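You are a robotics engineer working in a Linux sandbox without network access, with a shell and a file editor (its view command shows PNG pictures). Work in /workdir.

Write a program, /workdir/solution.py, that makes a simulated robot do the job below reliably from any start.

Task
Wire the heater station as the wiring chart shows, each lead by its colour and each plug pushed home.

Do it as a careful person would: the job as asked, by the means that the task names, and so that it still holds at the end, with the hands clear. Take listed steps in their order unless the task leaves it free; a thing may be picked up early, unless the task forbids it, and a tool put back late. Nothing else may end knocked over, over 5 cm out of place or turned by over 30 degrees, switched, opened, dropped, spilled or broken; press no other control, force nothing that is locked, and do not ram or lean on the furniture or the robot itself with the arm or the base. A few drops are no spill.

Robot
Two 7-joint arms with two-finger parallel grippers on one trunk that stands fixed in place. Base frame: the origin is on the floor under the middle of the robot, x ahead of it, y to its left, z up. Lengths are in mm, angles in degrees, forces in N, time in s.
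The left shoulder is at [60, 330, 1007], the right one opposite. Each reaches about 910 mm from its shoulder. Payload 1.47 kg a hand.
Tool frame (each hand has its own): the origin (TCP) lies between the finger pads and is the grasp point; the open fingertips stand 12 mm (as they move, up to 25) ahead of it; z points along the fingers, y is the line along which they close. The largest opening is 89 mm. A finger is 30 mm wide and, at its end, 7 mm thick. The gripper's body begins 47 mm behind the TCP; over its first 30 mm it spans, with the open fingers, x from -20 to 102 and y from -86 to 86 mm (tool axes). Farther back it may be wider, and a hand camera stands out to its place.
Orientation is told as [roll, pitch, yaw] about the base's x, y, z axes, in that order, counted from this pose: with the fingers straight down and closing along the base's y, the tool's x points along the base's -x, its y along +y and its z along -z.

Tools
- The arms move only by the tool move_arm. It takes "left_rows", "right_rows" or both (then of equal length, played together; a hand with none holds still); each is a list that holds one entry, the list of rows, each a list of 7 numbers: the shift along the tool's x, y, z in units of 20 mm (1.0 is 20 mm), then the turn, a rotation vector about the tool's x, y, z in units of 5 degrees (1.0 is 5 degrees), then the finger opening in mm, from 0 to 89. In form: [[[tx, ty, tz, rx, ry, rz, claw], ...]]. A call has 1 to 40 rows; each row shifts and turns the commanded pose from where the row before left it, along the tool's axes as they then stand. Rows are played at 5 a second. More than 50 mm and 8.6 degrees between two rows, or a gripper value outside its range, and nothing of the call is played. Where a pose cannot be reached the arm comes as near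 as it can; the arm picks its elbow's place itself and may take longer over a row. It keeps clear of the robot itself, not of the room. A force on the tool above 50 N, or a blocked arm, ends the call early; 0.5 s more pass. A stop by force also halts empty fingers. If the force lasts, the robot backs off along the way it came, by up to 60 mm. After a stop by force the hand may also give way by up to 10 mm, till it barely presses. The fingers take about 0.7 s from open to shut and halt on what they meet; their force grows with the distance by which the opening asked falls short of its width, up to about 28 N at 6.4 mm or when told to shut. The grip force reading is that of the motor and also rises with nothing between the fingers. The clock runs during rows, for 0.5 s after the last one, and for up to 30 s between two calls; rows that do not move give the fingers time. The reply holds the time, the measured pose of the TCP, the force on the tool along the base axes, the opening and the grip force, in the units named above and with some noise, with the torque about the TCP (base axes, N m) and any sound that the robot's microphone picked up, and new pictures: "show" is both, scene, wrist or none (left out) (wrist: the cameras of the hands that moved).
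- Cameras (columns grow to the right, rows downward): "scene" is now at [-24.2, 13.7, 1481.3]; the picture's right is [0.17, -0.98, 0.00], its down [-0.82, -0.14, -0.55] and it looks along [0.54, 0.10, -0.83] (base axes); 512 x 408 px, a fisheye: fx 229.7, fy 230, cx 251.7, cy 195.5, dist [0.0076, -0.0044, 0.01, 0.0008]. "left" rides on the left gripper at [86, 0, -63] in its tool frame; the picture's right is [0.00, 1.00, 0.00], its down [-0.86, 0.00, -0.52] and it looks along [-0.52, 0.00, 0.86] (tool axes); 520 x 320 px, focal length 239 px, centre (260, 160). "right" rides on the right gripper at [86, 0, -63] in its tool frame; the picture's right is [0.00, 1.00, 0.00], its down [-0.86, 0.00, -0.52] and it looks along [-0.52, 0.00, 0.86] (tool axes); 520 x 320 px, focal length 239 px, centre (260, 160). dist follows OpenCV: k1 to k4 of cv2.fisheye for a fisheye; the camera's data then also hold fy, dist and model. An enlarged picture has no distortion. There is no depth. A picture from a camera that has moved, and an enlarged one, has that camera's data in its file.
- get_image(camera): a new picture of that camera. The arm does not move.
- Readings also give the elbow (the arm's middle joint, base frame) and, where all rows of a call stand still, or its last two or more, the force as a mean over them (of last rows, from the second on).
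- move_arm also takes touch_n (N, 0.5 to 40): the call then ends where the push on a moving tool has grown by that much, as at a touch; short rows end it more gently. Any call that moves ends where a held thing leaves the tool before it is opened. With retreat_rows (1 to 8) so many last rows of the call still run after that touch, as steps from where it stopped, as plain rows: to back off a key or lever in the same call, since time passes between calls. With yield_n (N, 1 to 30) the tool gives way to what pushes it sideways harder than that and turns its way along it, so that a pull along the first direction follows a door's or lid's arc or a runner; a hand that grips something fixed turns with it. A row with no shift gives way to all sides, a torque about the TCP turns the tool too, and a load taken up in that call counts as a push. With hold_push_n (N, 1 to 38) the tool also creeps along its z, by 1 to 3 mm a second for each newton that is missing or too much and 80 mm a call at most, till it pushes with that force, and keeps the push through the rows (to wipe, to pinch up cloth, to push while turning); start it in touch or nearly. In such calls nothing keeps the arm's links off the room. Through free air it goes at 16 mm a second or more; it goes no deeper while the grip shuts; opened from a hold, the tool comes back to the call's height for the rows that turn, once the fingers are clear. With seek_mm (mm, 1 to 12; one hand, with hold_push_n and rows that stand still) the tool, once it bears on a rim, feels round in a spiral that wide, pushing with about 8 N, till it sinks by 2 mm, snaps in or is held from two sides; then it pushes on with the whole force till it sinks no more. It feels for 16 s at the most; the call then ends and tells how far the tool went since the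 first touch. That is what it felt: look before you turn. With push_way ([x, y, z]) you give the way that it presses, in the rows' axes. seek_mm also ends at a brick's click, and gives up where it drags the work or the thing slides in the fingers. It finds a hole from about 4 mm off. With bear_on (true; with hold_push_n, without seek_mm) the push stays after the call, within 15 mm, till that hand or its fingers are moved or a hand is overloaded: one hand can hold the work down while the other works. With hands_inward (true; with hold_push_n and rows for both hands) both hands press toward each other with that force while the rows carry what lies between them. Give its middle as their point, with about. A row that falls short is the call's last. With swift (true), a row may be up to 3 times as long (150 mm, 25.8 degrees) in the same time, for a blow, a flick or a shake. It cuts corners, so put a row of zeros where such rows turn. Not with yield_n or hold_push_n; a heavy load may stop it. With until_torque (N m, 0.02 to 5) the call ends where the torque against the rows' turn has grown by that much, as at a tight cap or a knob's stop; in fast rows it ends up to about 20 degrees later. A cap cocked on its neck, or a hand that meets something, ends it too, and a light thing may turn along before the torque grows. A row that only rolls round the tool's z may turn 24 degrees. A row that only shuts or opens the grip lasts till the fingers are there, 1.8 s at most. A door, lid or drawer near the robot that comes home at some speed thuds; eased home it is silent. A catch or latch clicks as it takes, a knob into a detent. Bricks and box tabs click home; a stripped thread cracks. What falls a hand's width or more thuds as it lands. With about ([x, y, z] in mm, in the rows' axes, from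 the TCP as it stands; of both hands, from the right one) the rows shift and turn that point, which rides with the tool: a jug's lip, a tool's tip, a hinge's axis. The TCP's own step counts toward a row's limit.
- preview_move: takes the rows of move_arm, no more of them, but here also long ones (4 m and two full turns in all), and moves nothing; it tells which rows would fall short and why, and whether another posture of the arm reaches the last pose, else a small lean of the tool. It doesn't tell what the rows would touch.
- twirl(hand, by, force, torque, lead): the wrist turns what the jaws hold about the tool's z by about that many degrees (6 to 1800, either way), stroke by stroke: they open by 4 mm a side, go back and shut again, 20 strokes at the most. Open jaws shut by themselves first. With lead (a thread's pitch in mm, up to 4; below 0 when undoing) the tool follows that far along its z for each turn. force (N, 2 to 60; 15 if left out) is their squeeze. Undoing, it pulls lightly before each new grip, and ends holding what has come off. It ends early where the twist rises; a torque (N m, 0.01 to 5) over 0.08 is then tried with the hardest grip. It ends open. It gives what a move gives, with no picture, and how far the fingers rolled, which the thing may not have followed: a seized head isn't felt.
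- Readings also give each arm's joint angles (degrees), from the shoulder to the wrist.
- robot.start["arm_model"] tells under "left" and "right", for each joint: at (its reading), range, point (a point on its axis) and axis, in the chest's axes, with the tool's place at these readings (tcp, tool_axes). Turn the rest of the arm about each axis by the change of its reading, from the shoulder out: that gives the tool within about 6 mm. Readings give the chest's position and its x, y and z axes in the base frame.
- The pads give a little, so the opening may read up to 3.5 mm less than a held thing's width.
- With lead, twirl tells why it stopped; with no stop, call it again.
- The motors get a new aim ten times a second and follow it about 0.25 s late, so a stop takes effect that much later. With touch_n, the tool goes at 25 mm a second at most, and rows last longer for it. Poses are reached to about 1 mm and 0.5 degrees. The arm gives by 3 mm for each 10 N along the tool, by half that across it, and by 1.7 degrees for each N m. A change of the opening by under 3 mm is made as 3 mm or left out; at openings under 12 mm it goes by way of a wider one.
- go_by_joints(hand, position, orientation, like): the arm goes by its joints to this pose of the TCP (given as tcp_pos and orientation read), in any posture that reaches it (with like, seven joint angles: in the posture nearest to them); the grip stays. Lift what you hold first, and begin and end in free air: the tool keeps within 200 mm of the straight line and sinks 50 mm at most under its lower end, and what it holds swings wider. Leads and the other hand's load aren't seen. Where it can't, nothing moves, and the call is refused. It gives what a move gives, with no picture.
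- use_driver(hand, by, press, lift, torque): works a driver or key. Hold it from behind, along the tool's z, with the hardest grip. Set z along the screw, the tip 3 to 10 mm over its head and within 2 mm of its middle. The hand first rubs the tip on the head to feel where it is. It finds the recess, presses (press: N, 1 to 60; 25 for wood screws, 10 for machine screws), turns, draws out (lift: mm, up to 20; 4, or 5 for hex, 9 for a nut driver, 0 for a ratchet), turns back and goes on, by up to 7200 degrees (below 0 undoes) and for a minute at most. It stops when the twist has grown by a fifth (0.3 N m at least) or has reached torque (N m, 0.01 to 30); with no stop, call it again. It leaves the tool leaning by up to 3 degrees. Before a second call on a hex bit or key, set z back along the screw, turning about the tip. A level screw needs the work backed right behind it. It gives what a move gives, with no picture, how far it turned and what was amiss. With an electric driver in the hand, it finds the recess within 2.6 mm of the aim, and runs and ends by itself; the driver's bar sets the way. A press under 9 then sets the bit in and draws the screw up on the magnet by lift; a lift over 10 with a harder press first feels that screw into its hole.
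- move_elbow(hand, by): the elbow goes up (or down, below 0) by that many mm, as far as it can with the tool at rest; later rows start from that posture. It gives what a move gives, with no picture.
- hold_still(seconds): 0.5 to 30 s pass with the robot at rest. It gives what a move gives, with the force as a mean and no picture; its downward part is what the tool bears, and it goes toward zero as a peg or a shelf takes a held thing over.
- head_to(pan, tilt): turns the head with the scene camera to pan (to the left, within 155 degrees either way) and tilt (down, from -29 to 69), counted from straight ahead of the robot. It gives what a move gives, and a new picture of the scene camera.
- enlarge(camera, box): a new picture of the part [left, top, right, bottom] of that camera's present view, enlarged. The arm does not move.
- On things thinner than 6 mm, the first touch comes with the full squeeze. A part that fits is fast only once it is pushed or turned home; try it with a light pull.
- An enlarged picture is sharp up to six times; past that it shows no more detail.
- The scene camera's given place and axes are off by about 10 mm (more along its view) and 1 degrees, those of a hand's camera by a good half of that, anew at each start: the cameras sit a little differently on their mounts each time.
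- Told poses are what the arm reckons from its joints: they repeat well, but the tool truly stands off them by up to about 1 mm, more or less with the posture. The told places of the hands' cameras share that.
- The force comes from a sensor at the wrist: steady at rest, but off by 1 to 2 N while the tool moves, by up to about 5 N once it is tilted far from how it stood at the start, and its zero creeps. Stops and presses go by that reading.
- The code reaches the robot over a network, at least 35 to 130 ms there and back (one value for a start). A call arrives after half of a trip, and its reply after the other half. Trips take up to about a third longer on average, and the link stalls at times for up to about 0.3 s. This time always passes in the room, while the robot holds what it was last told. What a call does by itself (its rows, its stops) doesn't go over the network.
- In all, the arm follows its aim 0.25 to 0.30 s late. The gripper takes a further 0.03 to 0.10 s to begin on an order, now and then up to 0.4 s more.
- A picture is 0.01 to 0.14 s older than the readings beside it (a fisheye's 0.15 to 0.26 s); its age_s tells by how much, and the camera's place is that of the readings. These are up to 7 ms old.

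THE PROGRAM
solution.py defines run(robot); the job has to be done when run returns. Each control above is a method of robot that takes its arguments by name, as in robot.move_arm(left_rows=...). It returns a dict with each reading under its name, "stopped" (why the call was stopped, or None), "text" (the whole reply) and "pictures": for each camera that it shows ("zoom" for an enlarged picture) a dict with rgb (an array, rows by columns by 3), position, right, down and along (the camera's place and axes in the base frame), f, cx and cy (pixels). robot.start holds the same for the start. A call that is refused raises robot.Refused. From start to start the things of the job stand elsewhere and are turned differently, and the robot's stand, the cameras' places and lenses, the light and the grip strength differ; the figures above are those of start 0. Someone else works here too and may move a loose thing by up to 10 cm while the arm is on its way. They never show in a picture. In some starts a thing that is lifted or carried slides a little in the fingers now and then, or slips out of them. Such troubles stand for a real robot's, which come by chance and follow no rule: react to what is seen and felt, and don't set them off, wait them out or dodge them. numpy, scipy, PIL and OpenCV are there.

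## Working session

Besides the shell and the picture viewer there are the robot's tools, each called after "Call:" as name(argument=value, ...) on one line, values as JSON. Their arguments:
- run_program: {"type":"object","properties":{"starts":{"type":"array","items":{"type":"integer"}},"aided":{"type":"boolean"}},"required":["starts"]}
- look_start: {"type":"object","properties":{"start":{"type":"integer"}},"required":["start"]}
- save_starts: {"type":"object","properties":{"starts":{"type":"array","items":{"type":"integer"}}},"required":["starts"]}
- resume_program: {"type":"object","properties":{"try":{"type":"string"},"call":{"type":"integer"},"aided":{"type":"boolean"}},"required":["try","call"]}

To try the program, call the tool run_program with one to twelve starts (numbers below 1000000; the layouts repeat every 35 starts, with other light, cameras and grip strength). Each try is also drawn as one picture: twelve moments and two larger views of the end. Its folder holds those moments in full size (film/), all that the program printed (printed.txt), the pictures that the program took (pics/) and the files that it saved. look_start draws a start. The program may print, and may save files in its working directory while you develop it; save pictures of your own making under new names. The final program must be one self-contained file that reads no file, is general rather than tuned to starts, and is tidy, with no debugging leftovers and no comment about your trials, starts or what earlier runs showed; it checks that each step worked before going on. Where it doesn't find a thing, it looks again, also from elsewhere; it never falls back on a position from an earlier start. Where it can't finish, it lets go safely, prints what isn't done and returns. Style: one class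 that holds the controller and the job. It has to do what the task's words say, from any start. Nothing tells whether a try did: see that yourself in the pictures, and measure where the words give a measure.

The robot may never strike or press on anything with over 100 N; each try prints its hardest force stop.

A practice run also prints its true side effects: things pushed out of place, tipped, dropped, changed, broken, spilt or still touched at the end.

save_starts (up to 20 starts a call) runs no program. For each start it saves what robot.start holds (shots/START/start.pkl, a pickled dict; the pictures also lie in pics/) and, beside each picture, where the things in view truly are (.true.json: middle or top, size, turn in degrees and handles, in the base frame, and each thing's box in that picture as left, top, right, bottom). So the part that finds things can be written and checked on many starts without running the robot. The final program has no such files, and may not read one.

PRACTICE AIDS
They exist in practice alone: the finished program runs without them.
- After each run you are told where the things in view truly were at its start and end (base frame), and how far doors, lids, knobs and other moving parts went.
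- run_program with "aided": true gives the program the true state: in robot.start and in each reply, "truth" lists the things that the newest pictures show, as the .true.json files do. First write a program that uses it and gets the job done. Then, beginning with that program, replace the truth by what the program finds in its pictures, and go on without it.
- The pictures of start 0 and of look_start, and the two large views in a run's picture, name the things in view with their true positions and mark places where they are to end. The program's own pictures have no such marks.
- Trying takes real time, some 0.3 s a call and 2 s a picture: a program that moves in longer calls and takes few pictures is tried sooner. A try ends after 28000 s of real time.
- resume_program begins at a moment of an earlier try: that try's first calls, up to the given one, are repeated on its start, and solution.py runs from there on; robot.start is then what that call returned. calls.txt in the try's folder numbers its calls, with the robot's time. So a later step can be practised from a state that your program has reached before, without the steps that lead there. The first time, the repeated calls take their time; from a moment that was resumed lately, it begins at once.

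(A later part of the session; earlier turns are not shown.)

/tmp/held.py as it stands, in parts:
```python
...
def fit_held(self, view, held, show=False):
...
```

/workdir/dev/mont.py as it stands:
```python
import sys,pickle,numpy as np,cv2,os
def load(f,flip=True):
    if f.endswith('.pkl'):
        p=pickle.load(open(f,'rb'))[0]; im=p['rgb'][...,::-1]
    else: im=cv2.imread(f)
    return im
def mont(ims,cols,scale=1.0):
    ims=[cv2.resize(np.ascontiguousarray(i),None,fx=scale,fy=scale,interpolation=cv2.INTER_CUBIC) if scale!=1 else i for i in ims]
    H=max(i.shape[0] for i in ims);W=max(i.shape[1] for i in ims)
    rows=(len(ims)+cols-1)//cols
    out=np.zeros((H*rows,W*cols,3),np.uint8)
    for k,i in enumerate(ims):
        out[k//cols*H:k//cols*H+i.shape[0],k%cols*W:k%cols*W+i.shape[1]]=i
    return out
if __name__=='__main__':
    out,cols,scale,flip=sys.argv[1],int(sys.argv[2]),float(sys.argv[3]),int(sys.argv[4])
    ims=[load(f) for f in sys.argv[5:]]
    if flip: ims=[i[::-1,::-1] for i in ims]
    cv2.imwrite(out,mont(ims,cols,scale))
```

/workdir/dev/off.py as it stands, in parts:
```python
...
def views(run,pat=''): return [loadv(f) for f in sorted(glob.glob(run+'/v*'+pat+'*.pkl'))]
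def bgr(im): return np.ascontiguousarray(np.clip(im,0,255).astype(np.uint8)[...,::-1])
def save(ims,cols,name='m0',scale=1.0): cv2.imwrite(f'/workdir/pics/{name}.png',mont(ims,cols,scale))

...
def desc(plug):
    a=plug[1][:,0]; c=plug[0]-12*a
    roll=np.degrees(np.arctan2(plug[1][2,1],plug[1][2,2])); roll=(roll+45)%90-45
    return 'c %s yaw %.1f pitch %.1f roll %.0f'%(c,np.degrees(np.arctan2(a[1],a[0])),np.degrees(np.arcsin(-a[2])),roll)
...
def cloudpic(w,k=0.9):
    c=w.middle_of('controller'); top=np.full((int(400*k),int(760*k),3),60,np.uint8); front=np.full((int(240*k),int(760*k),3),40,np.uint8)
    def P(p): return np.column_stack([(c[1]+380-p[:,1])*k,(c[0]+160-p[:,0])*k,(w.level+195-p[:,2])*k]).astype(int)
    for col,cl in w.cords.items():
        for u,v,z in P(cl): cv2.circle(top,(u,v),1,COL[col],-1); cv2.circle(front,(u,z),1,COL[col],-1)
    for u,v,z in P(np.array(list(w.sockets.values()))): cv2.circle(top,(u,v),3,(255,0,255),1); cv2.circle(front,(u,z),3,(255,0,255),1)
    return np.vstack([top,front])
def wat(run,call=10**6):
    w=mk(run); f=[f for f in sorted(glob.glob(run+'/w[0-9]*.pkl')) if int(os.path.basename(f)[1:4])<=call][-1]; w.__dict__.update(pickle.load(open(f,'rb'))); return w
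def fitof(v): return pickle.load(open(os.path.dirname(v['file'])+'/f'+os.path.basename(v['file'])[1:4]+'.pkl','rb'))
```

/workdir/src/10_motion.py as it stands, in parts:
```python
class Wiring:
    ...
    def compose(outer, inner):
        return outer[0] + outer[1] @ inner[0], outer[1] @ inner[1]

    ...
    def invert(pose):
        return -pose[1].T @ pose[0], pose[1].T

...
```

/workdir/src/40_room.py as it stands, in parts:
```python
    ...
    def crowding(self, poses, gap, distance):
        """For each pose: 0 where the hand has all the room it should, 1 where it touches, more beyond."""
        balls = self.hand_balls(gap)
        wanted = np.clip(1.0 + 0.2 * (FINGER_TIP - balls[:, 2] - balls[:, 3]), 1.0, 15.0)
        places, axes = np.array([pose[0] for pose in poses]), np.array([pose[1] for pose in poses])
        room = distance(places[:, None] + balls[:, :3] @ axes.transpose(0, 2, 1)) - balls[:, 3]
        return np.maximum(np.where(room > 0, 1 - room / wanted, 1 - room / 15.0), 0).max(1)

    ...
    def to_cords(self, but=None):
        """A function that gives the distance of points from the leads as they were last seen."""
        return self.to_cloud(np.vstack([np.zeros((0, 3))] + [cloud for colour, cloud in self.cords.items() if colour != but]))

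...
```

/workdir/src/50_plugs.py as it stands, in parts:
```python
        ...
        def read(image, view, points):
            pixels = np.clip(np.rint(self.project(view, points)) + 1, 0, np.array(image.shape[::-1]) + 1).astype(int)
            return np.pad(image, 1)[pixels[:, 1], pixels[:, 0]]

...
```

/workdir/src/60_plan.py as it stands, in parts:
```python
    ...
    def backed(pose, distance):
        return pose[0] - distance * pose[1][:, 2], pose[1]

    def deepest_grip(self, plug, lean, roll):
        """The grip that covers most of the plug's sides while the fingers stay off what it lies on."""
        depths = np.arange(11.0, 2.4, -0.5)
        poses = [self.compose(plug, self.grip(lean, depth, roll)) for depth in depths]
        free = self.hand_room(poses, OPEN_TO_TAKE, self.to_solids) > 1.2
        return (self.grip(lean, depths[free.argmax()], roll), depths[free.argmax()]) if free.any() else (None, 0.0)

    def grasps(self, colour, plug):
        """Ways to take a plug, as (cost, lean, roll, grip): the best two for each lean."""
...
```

View /workdir/pics/m0.png

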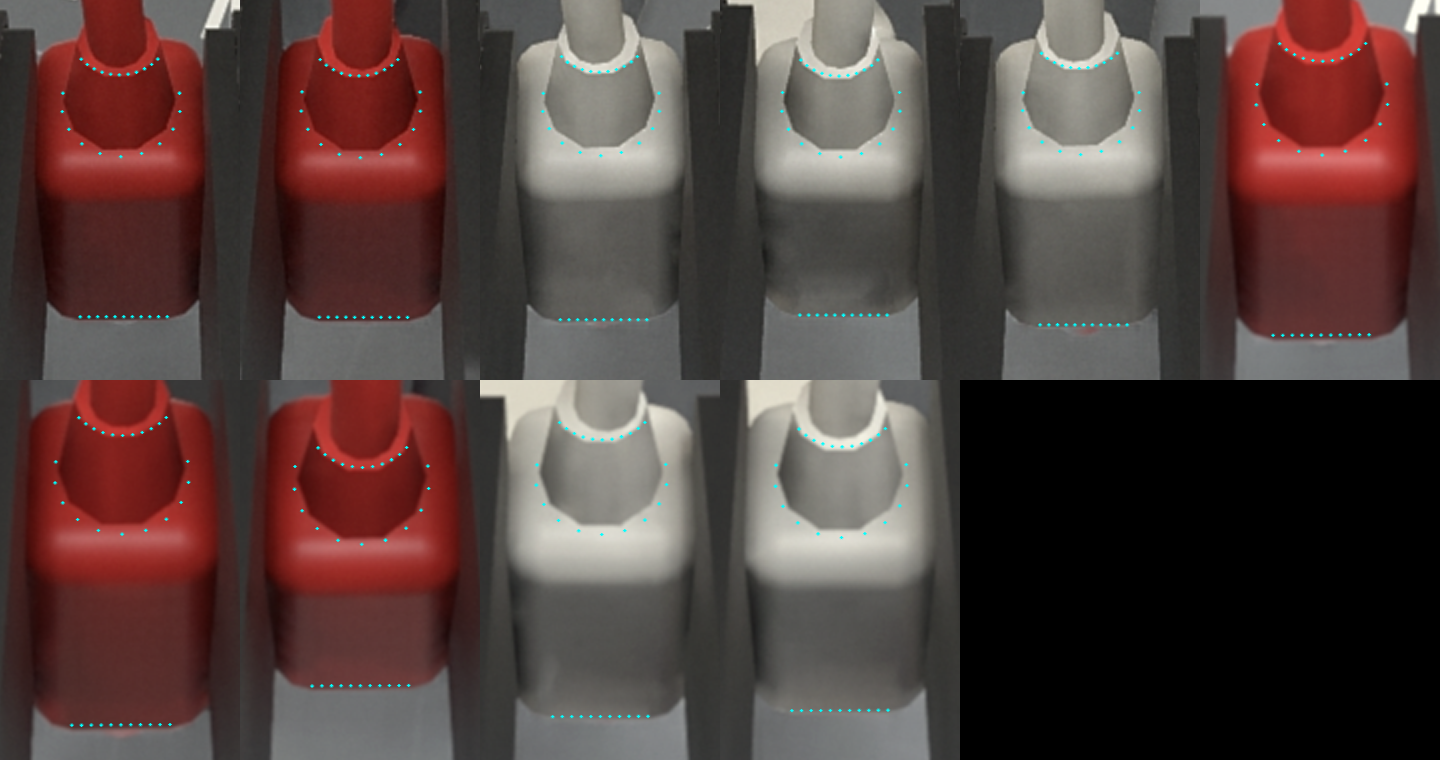

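```bash
cd /workdir && cat > /tmp/a.py <<'E'
exec(open('/workdir/dev/off.py').read()); exec(open('/tmp/held.py').read())
D=[]
for run in ('runs/012_start0','runs/012_start9'):
    w=wat(run)
    for v in views(run,'held')[1::2]:
        prior,(old,sh),col=fitof(v); D.append((w,v,w.compose(w.invert(v['tool']),prior),col))
for SLEEVE_END,RIM,FOOT in ((35,3.3,3.9),(35,3.3,3.7),(35,3.1,3.8),(35,3.0,3.8),(35.3,3.1,3.8),(35.6,3.1,3.8),(35,2.9,3.8),(34.6,3.0,3.8)):
    R=[fit_held(w,v,held) for w,v,held,col in D]
    print(SLEEVE_END,RIM,FOOT,np.round(100*np.mean([r[1] for r in R],0)),np.array([r[2][2] for r in R]))
E
python3 /tmp/a.py
```

```text
35 3.3 3.9 [88. 85. 86.] [ 0.4 -1.2 -0.8  0.2 -1.6 -0.8 -4.2 -1.6 -0.8 -0.8]
35 3.3 3.7 [88. 84. 87.] [ 0.4 -1.4 -0.8  0.2 -1.6 -0.8 -4.2 -1.6 -1.  -0.6]
35 3.1 3.8 [88. 83. 87.] [ 0.8 -0.8 -0.6  0.6 -1.4 -0.4 -3.8 -1.2 -0.6 -0.4]
35 3.0 3.8 [88. 79. 86.] [ 1.  -0.8 -0.4  0.8 -1.  -0.2 -3.8 -1.  -0.4 -0.2]
35.3 3.1 3.8 [88. 77. 86.] [ 1.2 -0.6 -0.2  0.8 -1.  -0.2 -3.6 -1.  -0.2 -0. ]
35.6 3.1 3.8 [87. 74. 82.] [ 1.4 -0.4 -0.   1.2  2.2  0.2 -3.4 -0.8 -0.   0.2]
35 2.9 3.8 [87. 75. 86.] [ 1.2 -0.6 -0.2  1.  -1.  -0.  -3.6 -0.8 -0.2 -0. ]
34.6 3.0 3.8 [89. 86. 87.] [ 0.6 -1.  -0.8  0.4 -1.6 -0.6 -4.2 -1.4 -0.8 -0.4]
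```

```bash
cd /workdir && cat > /tmp/a.py <<'E'
exec(open('/workdir/dev/off.py').read())
ims=[bgr(v['rgb']) for v in views('runs/012_start0','sock')[:9]]
save(ims,3,scale=0.7)
E
python3 /tmp/a.py
```

```text
(no output)
```

View /workdir/pics/m0.png

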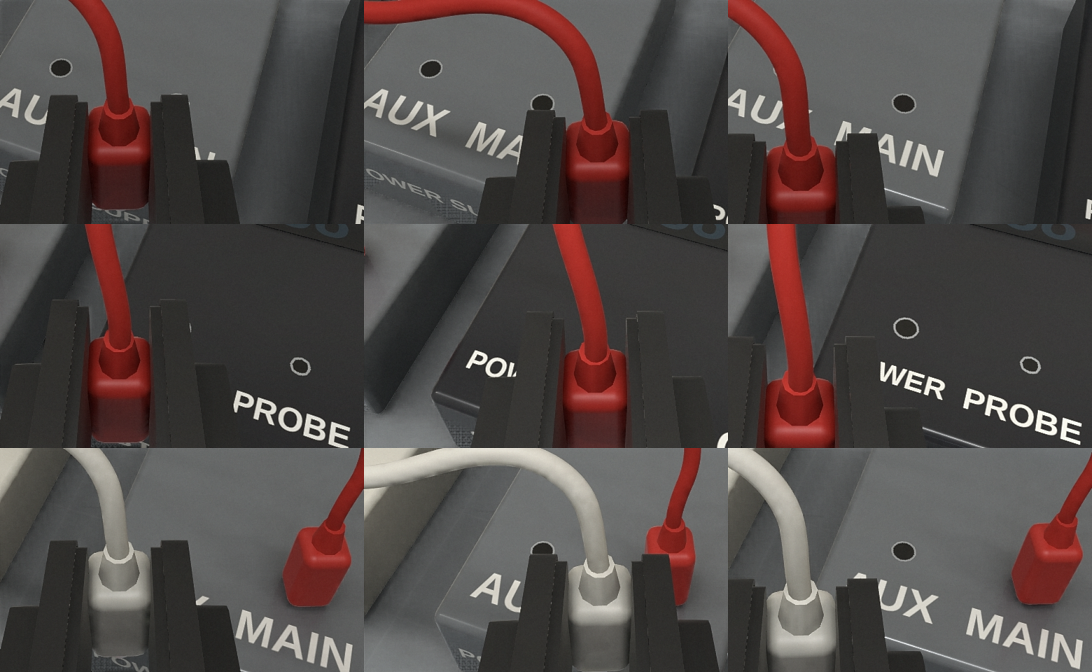

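```bash
cd /workdir && cat > /tmp/a.py <<'E'
exec(open('/workdir/dev/off.py').read())
run='runs/012_start9'
ims=[cloudpic(wat(run,c),0.7) for c in (31,68,145,220)]
save(ims,2)
w=wat(run,220); v=views(run,'v084'[1:])[0]; plug=fitof(v)[0]; print(desc(plug))
for o in w.grasps('white',plug): print('%.2f'%o[0],o[1],round(o[2]))
for roll in (-9,-1.5,6,13.5,21,36):
    g,d=w.deepest_grip(plug,18,roll)
    if g is None: print(roll,None); continue
    pose=w.compose(plug,g); poses=[w.backed(pose,b) for b in (0,20,45)]
    print(roll,d,np.round(100*w.crowding(poses,30,w.to_solids)),np.round(100*w.crowding(poses,30,w.to_cords(but='white'))))
E
python3 /tmp/a.py
```

```text
c [590.9 209.4 763.2] yaw -151.6 pitch 26.7 roll -6
2.38 18.0 36
2.49 18.0 29
3.07 24.0 21
3.08 24.0 14
2.96 30.0 -1
3.28 30.0 6
3.69 36.0 14
3.99 36.0 6
-9 10.5 [8. 0. 0.] [198. 237. 199.]
-1.5 11.0 [0. 0. 0.] [243. 224. 130.]
6 11.0 [0. 0. 0.] [229. 180.  78.]
13.5 11.0 [0. 0. 0.] [183. 112.  14.]
21 11.0 [0. 0. 0.] [134.  55.   0.]
36 5.0 [0. 0. 0.] [8. 0. 0.]
```

View /workdir/pics/m0.png

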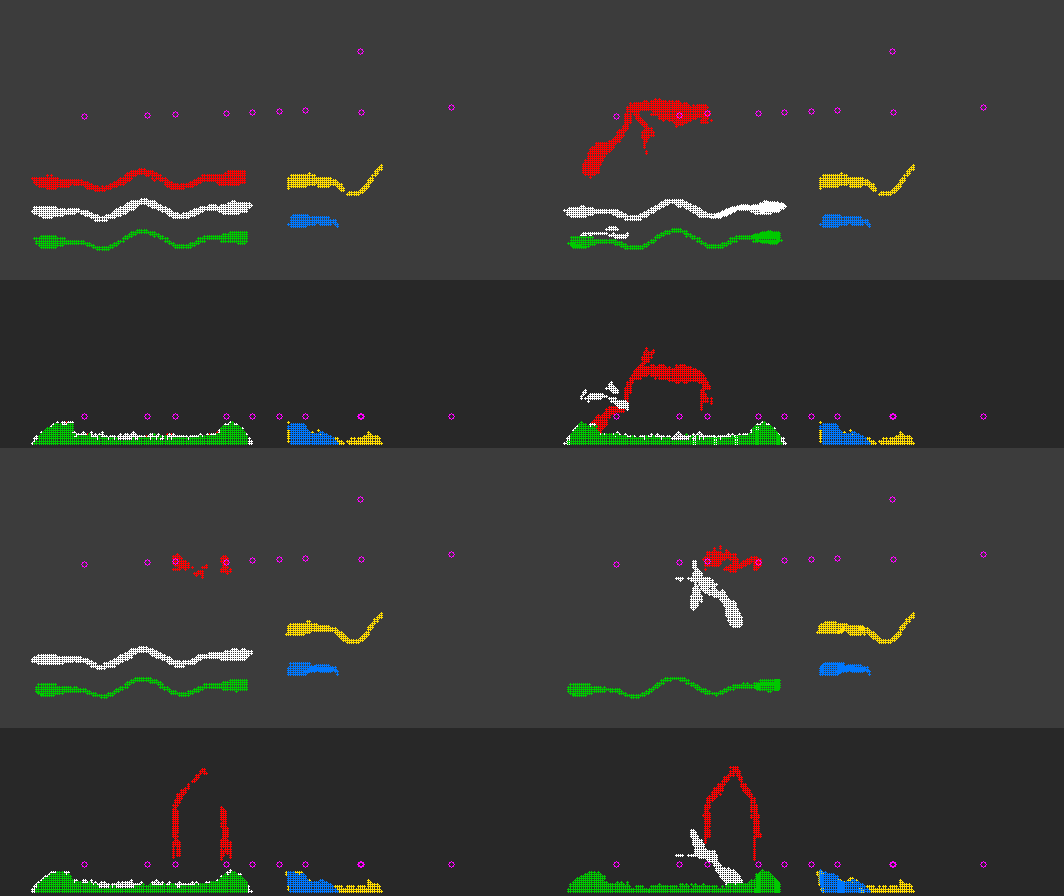

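```bash
cd /workdir && grep -n "seek_mm" dev/e*.py | cut -c1-260; grep -h -i -A3 "seek\|felt\|since the first" runs/00[4-9]*/printed.txt | cut -c1-300 | head -30
```

```text
dev/e3.py:27:    r=robot.move_arm(left_rows=[[[0,0,0,0,0,0,0]]*5],hold_push_n=25,seek_mm=5,push_way=way); b.last=r; print(short(r,h))
dev/e4.py:20:        r=robot.move_arm(left_rows=[[[0,0,0,0,0,0,0]]*5],hold_push_n=25,seek_mm=6,push_way=way); b.last=r; print('seek',sh(r))
tcp_pos=[646.2, 85.5, 815.9] wrist_force=[2.9, 1.2, 0.3] torque=[-0.11, 0.05, -0.34] finger_gap=13.2 grasp_force=28.4 stopped in row 5 (left hand): it sank and bears again, or is held from two sides; the commanded pose is now the measured one | clock: 34.9 left joints allow a turn about the tool's z
left go [646.2  85.5 815.9] -> [646.1  84.5 815.7] rot err 0.28 None F [1.2, -0.3, 1.7] J [53.0, 51.1, -35.7, 125.1, -6.7, -53.1, 31.9] t 36.2
tcp_pos=[646.1, 84.6, 815.7] wrist_force=[1.1, -0.3, 2.1] torque=[-0.19, 0.0, -0.32] finger_gap=22.0 grasp_force=0.1 None | clock: 37.5
left go [595.9 103.5 842.7] -> [596.7 104.4 842.1] rot err 0.28 None F [1.3, 1.2, -0.8] J [57.3, 42.2, -38.0, 138.2, -6.2, -56.7, 28.3] t 39.5
--
seek [646.0, 85.5, 815.8] F[1.1, 1.6, 0.6] t=35.8 : it sank and bears again, or is held from two  the left tool went since the first touch: [-1.2, 0.4, -7.5] heard: snap [([668.0, 77.0, 804.0], 3)]
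  up 1 [646.0, 85.5, 815.8] F[1.7, 1.2, 0.3] t=36.7   [([668.0, 77.0, 804.0], 3)]
  up 2 [646.0, 85.5, 815.9] F[2.1, 1.1, -2.3] t=37.5   [([668.0, 77.0, 804.0], 3)]
  up 3 [646.1, 85.5, 816.0] F[-0.6, 1.1, -5.0] t=38.3   [([668.0, 77.0, 804.0], 3)]
--
seek [646.8, 90.6, 817.9] F[-2.2, -2.1, 0.3] t=67.2  the left tool went since the first touch: [-4.3, 5.5, -1.9] [([668.0, 82.0, 805.0], 0)]
  up 18 [648.8, 95.9, 832.4] F[2.3, 1.5, -9.2] t=69.6   [([670.0, 87.0, 819.0], 1)]
--- (0, -3.5) (0, 0) [648.9, 86.7, 829.1] F[1.1, 0.9, -8.3] t=71.5   [([670.0, 79.0, 816.0], 0)]
touch [648.4, 86.7, 819.8] F[0.8, 0.8, -7.3] t=73.8 : the force on the tool changed by as much as w  [([670.0, 79.0, 806.0], 0)]
seek [641.9, 83.8, 818.8] F[4.0, -1.9, -0.8] t=91.1  the left tool went since the first touch: [-6.4, -3.1, -0.9] [([664.0, 76.0, 806.0], 1)]
  up 18 [640.6, 87.8, 832.7] F[2.5, 1.7, -9.4] t=93.5   [([662.0, 80.0, 819.0], 0)]
--- (0, 0) (0, 8) [650.1, 89.0, 833.0] F[1.4, 1.2, -1.0] t=95.6   [([669.0, 81.0, 817.0], 9)]
touch [651.3, 88.9, 828.9] F[1.3, 1.3, -0.2] t=97.1 : the force on the tool changed by as much as w  [([671.0, 81.0, 813.0], 8)]
seek [642.7, 87.6, 817.1] F[1.6, 1.3, -0.4] t=105.7 : it sank and bears again, or is held from two  the left tool went since the first touch: [-8.7, -1.3, -11.7] heard: snap [([664.0, 79.0, 804.0], 3)]
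  up 18 [643.2, 87.5, 833.9] F[2.1, 2.0, -9.2] t=108.1   [([664.0, 79.0, 820.0], 3)]
--- (0, 0) (6, 0) [646.8, 81.0, 832.4] F[0.1, 1.1, -8.4] t=110.2   [([668.0, 74.0, 819.0], 6)]
touch [648.1, 80.8, 826.3] F[1.0, 1.2, 0.3] t=112.9 ): the force on the tool changed by as much as  heard: pop [([669.0, 74.0, 813.0], 6)]
seek [651.3, 84.2, 825.7] F[0.9, 0.9, -0.6] t=129.8  the left tool went since the first touch: [3.4, 3.3, 1.0] [([673.0, 78.0, 812.0], 6)]
  up 18 [651.9, 83.8, 843.7] F[1.1, 1.5, -1.4] t=132.3   [([673.0, 78.0, 830.0], 6)]
--- (-2, 0) (0, -10) [639.0, 84.7, 829.1] F[1.4, 1.2, -1.0] t=134.6   [([662.0, 77.0, 820.0], 9)]
touch [639.2, 84.5, 821.5] F[1.9, 1.2, -0.1] t=136.8 : the force on the tool changed by as much as w  [([662.0, 76.0, 812.0], 9)]
seek [641.5, 85.9, 814.0] F[0.1, 1.6, 1.8] t=150.3 : it sank and bears again, or is held from two  the left tool went since the first touch: [2.5, 1.4, -7.1] [([666.0, 79.0, 810.0], 20)]
  up 18 [642.0, 85.2, 831.1] F[1.7, 1.0, -1.4] t=152.7   [([667.0, 78.0, 827.0], 19)]
```

```bash
cd /workdir && python3 - <<'E'
import glob
for r in ('012_start0','012_start9'):
    print(sorted(glob.glob(f'runs/{r}/film/*'))[:20])
E
```

```text
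['runs/012_start0/film/00_0s.png', 'runs/012_start0/film/01_36s.png', 'runs/012_start0/film/02_62s.png', 'runs/012_start0/film/03_89s.png', 'runs/012_start0/film/04_118s.png', 'runs/012_start0/film/05_154s.png', 'runs/012_start0/film/06_187s.png', 'runs/012_start0/film/07_240s.png', 'runs/012_start0/film/08_302s.png', 'runs/012_start0/film/09_392s.png', 'runs/012_start0/film/10_463s.png', 'runs/012_start0/film/11_553s.png']
['runs/012_start9/film/00_0s.png', 'runs/012_start9/film/01_33s.png', 'runs/012_start9/film/02_66s.png', 'runs/012_start9/film/03_99s.png', 'runs/012_start9/film/04_131s.png', 'runs/012_start9/film/05_168s.png', 'runs/012_start9/film/06_201s.png', 'runs/012_start9/film/07_261s.png', 'runs/012_start9/film/08_328s.png', 'runs/012_start9/film/09_412s.png', 'runs/012_start9/film/10_517s.png', 'runs/012_start9/film/11_612s.png']
```

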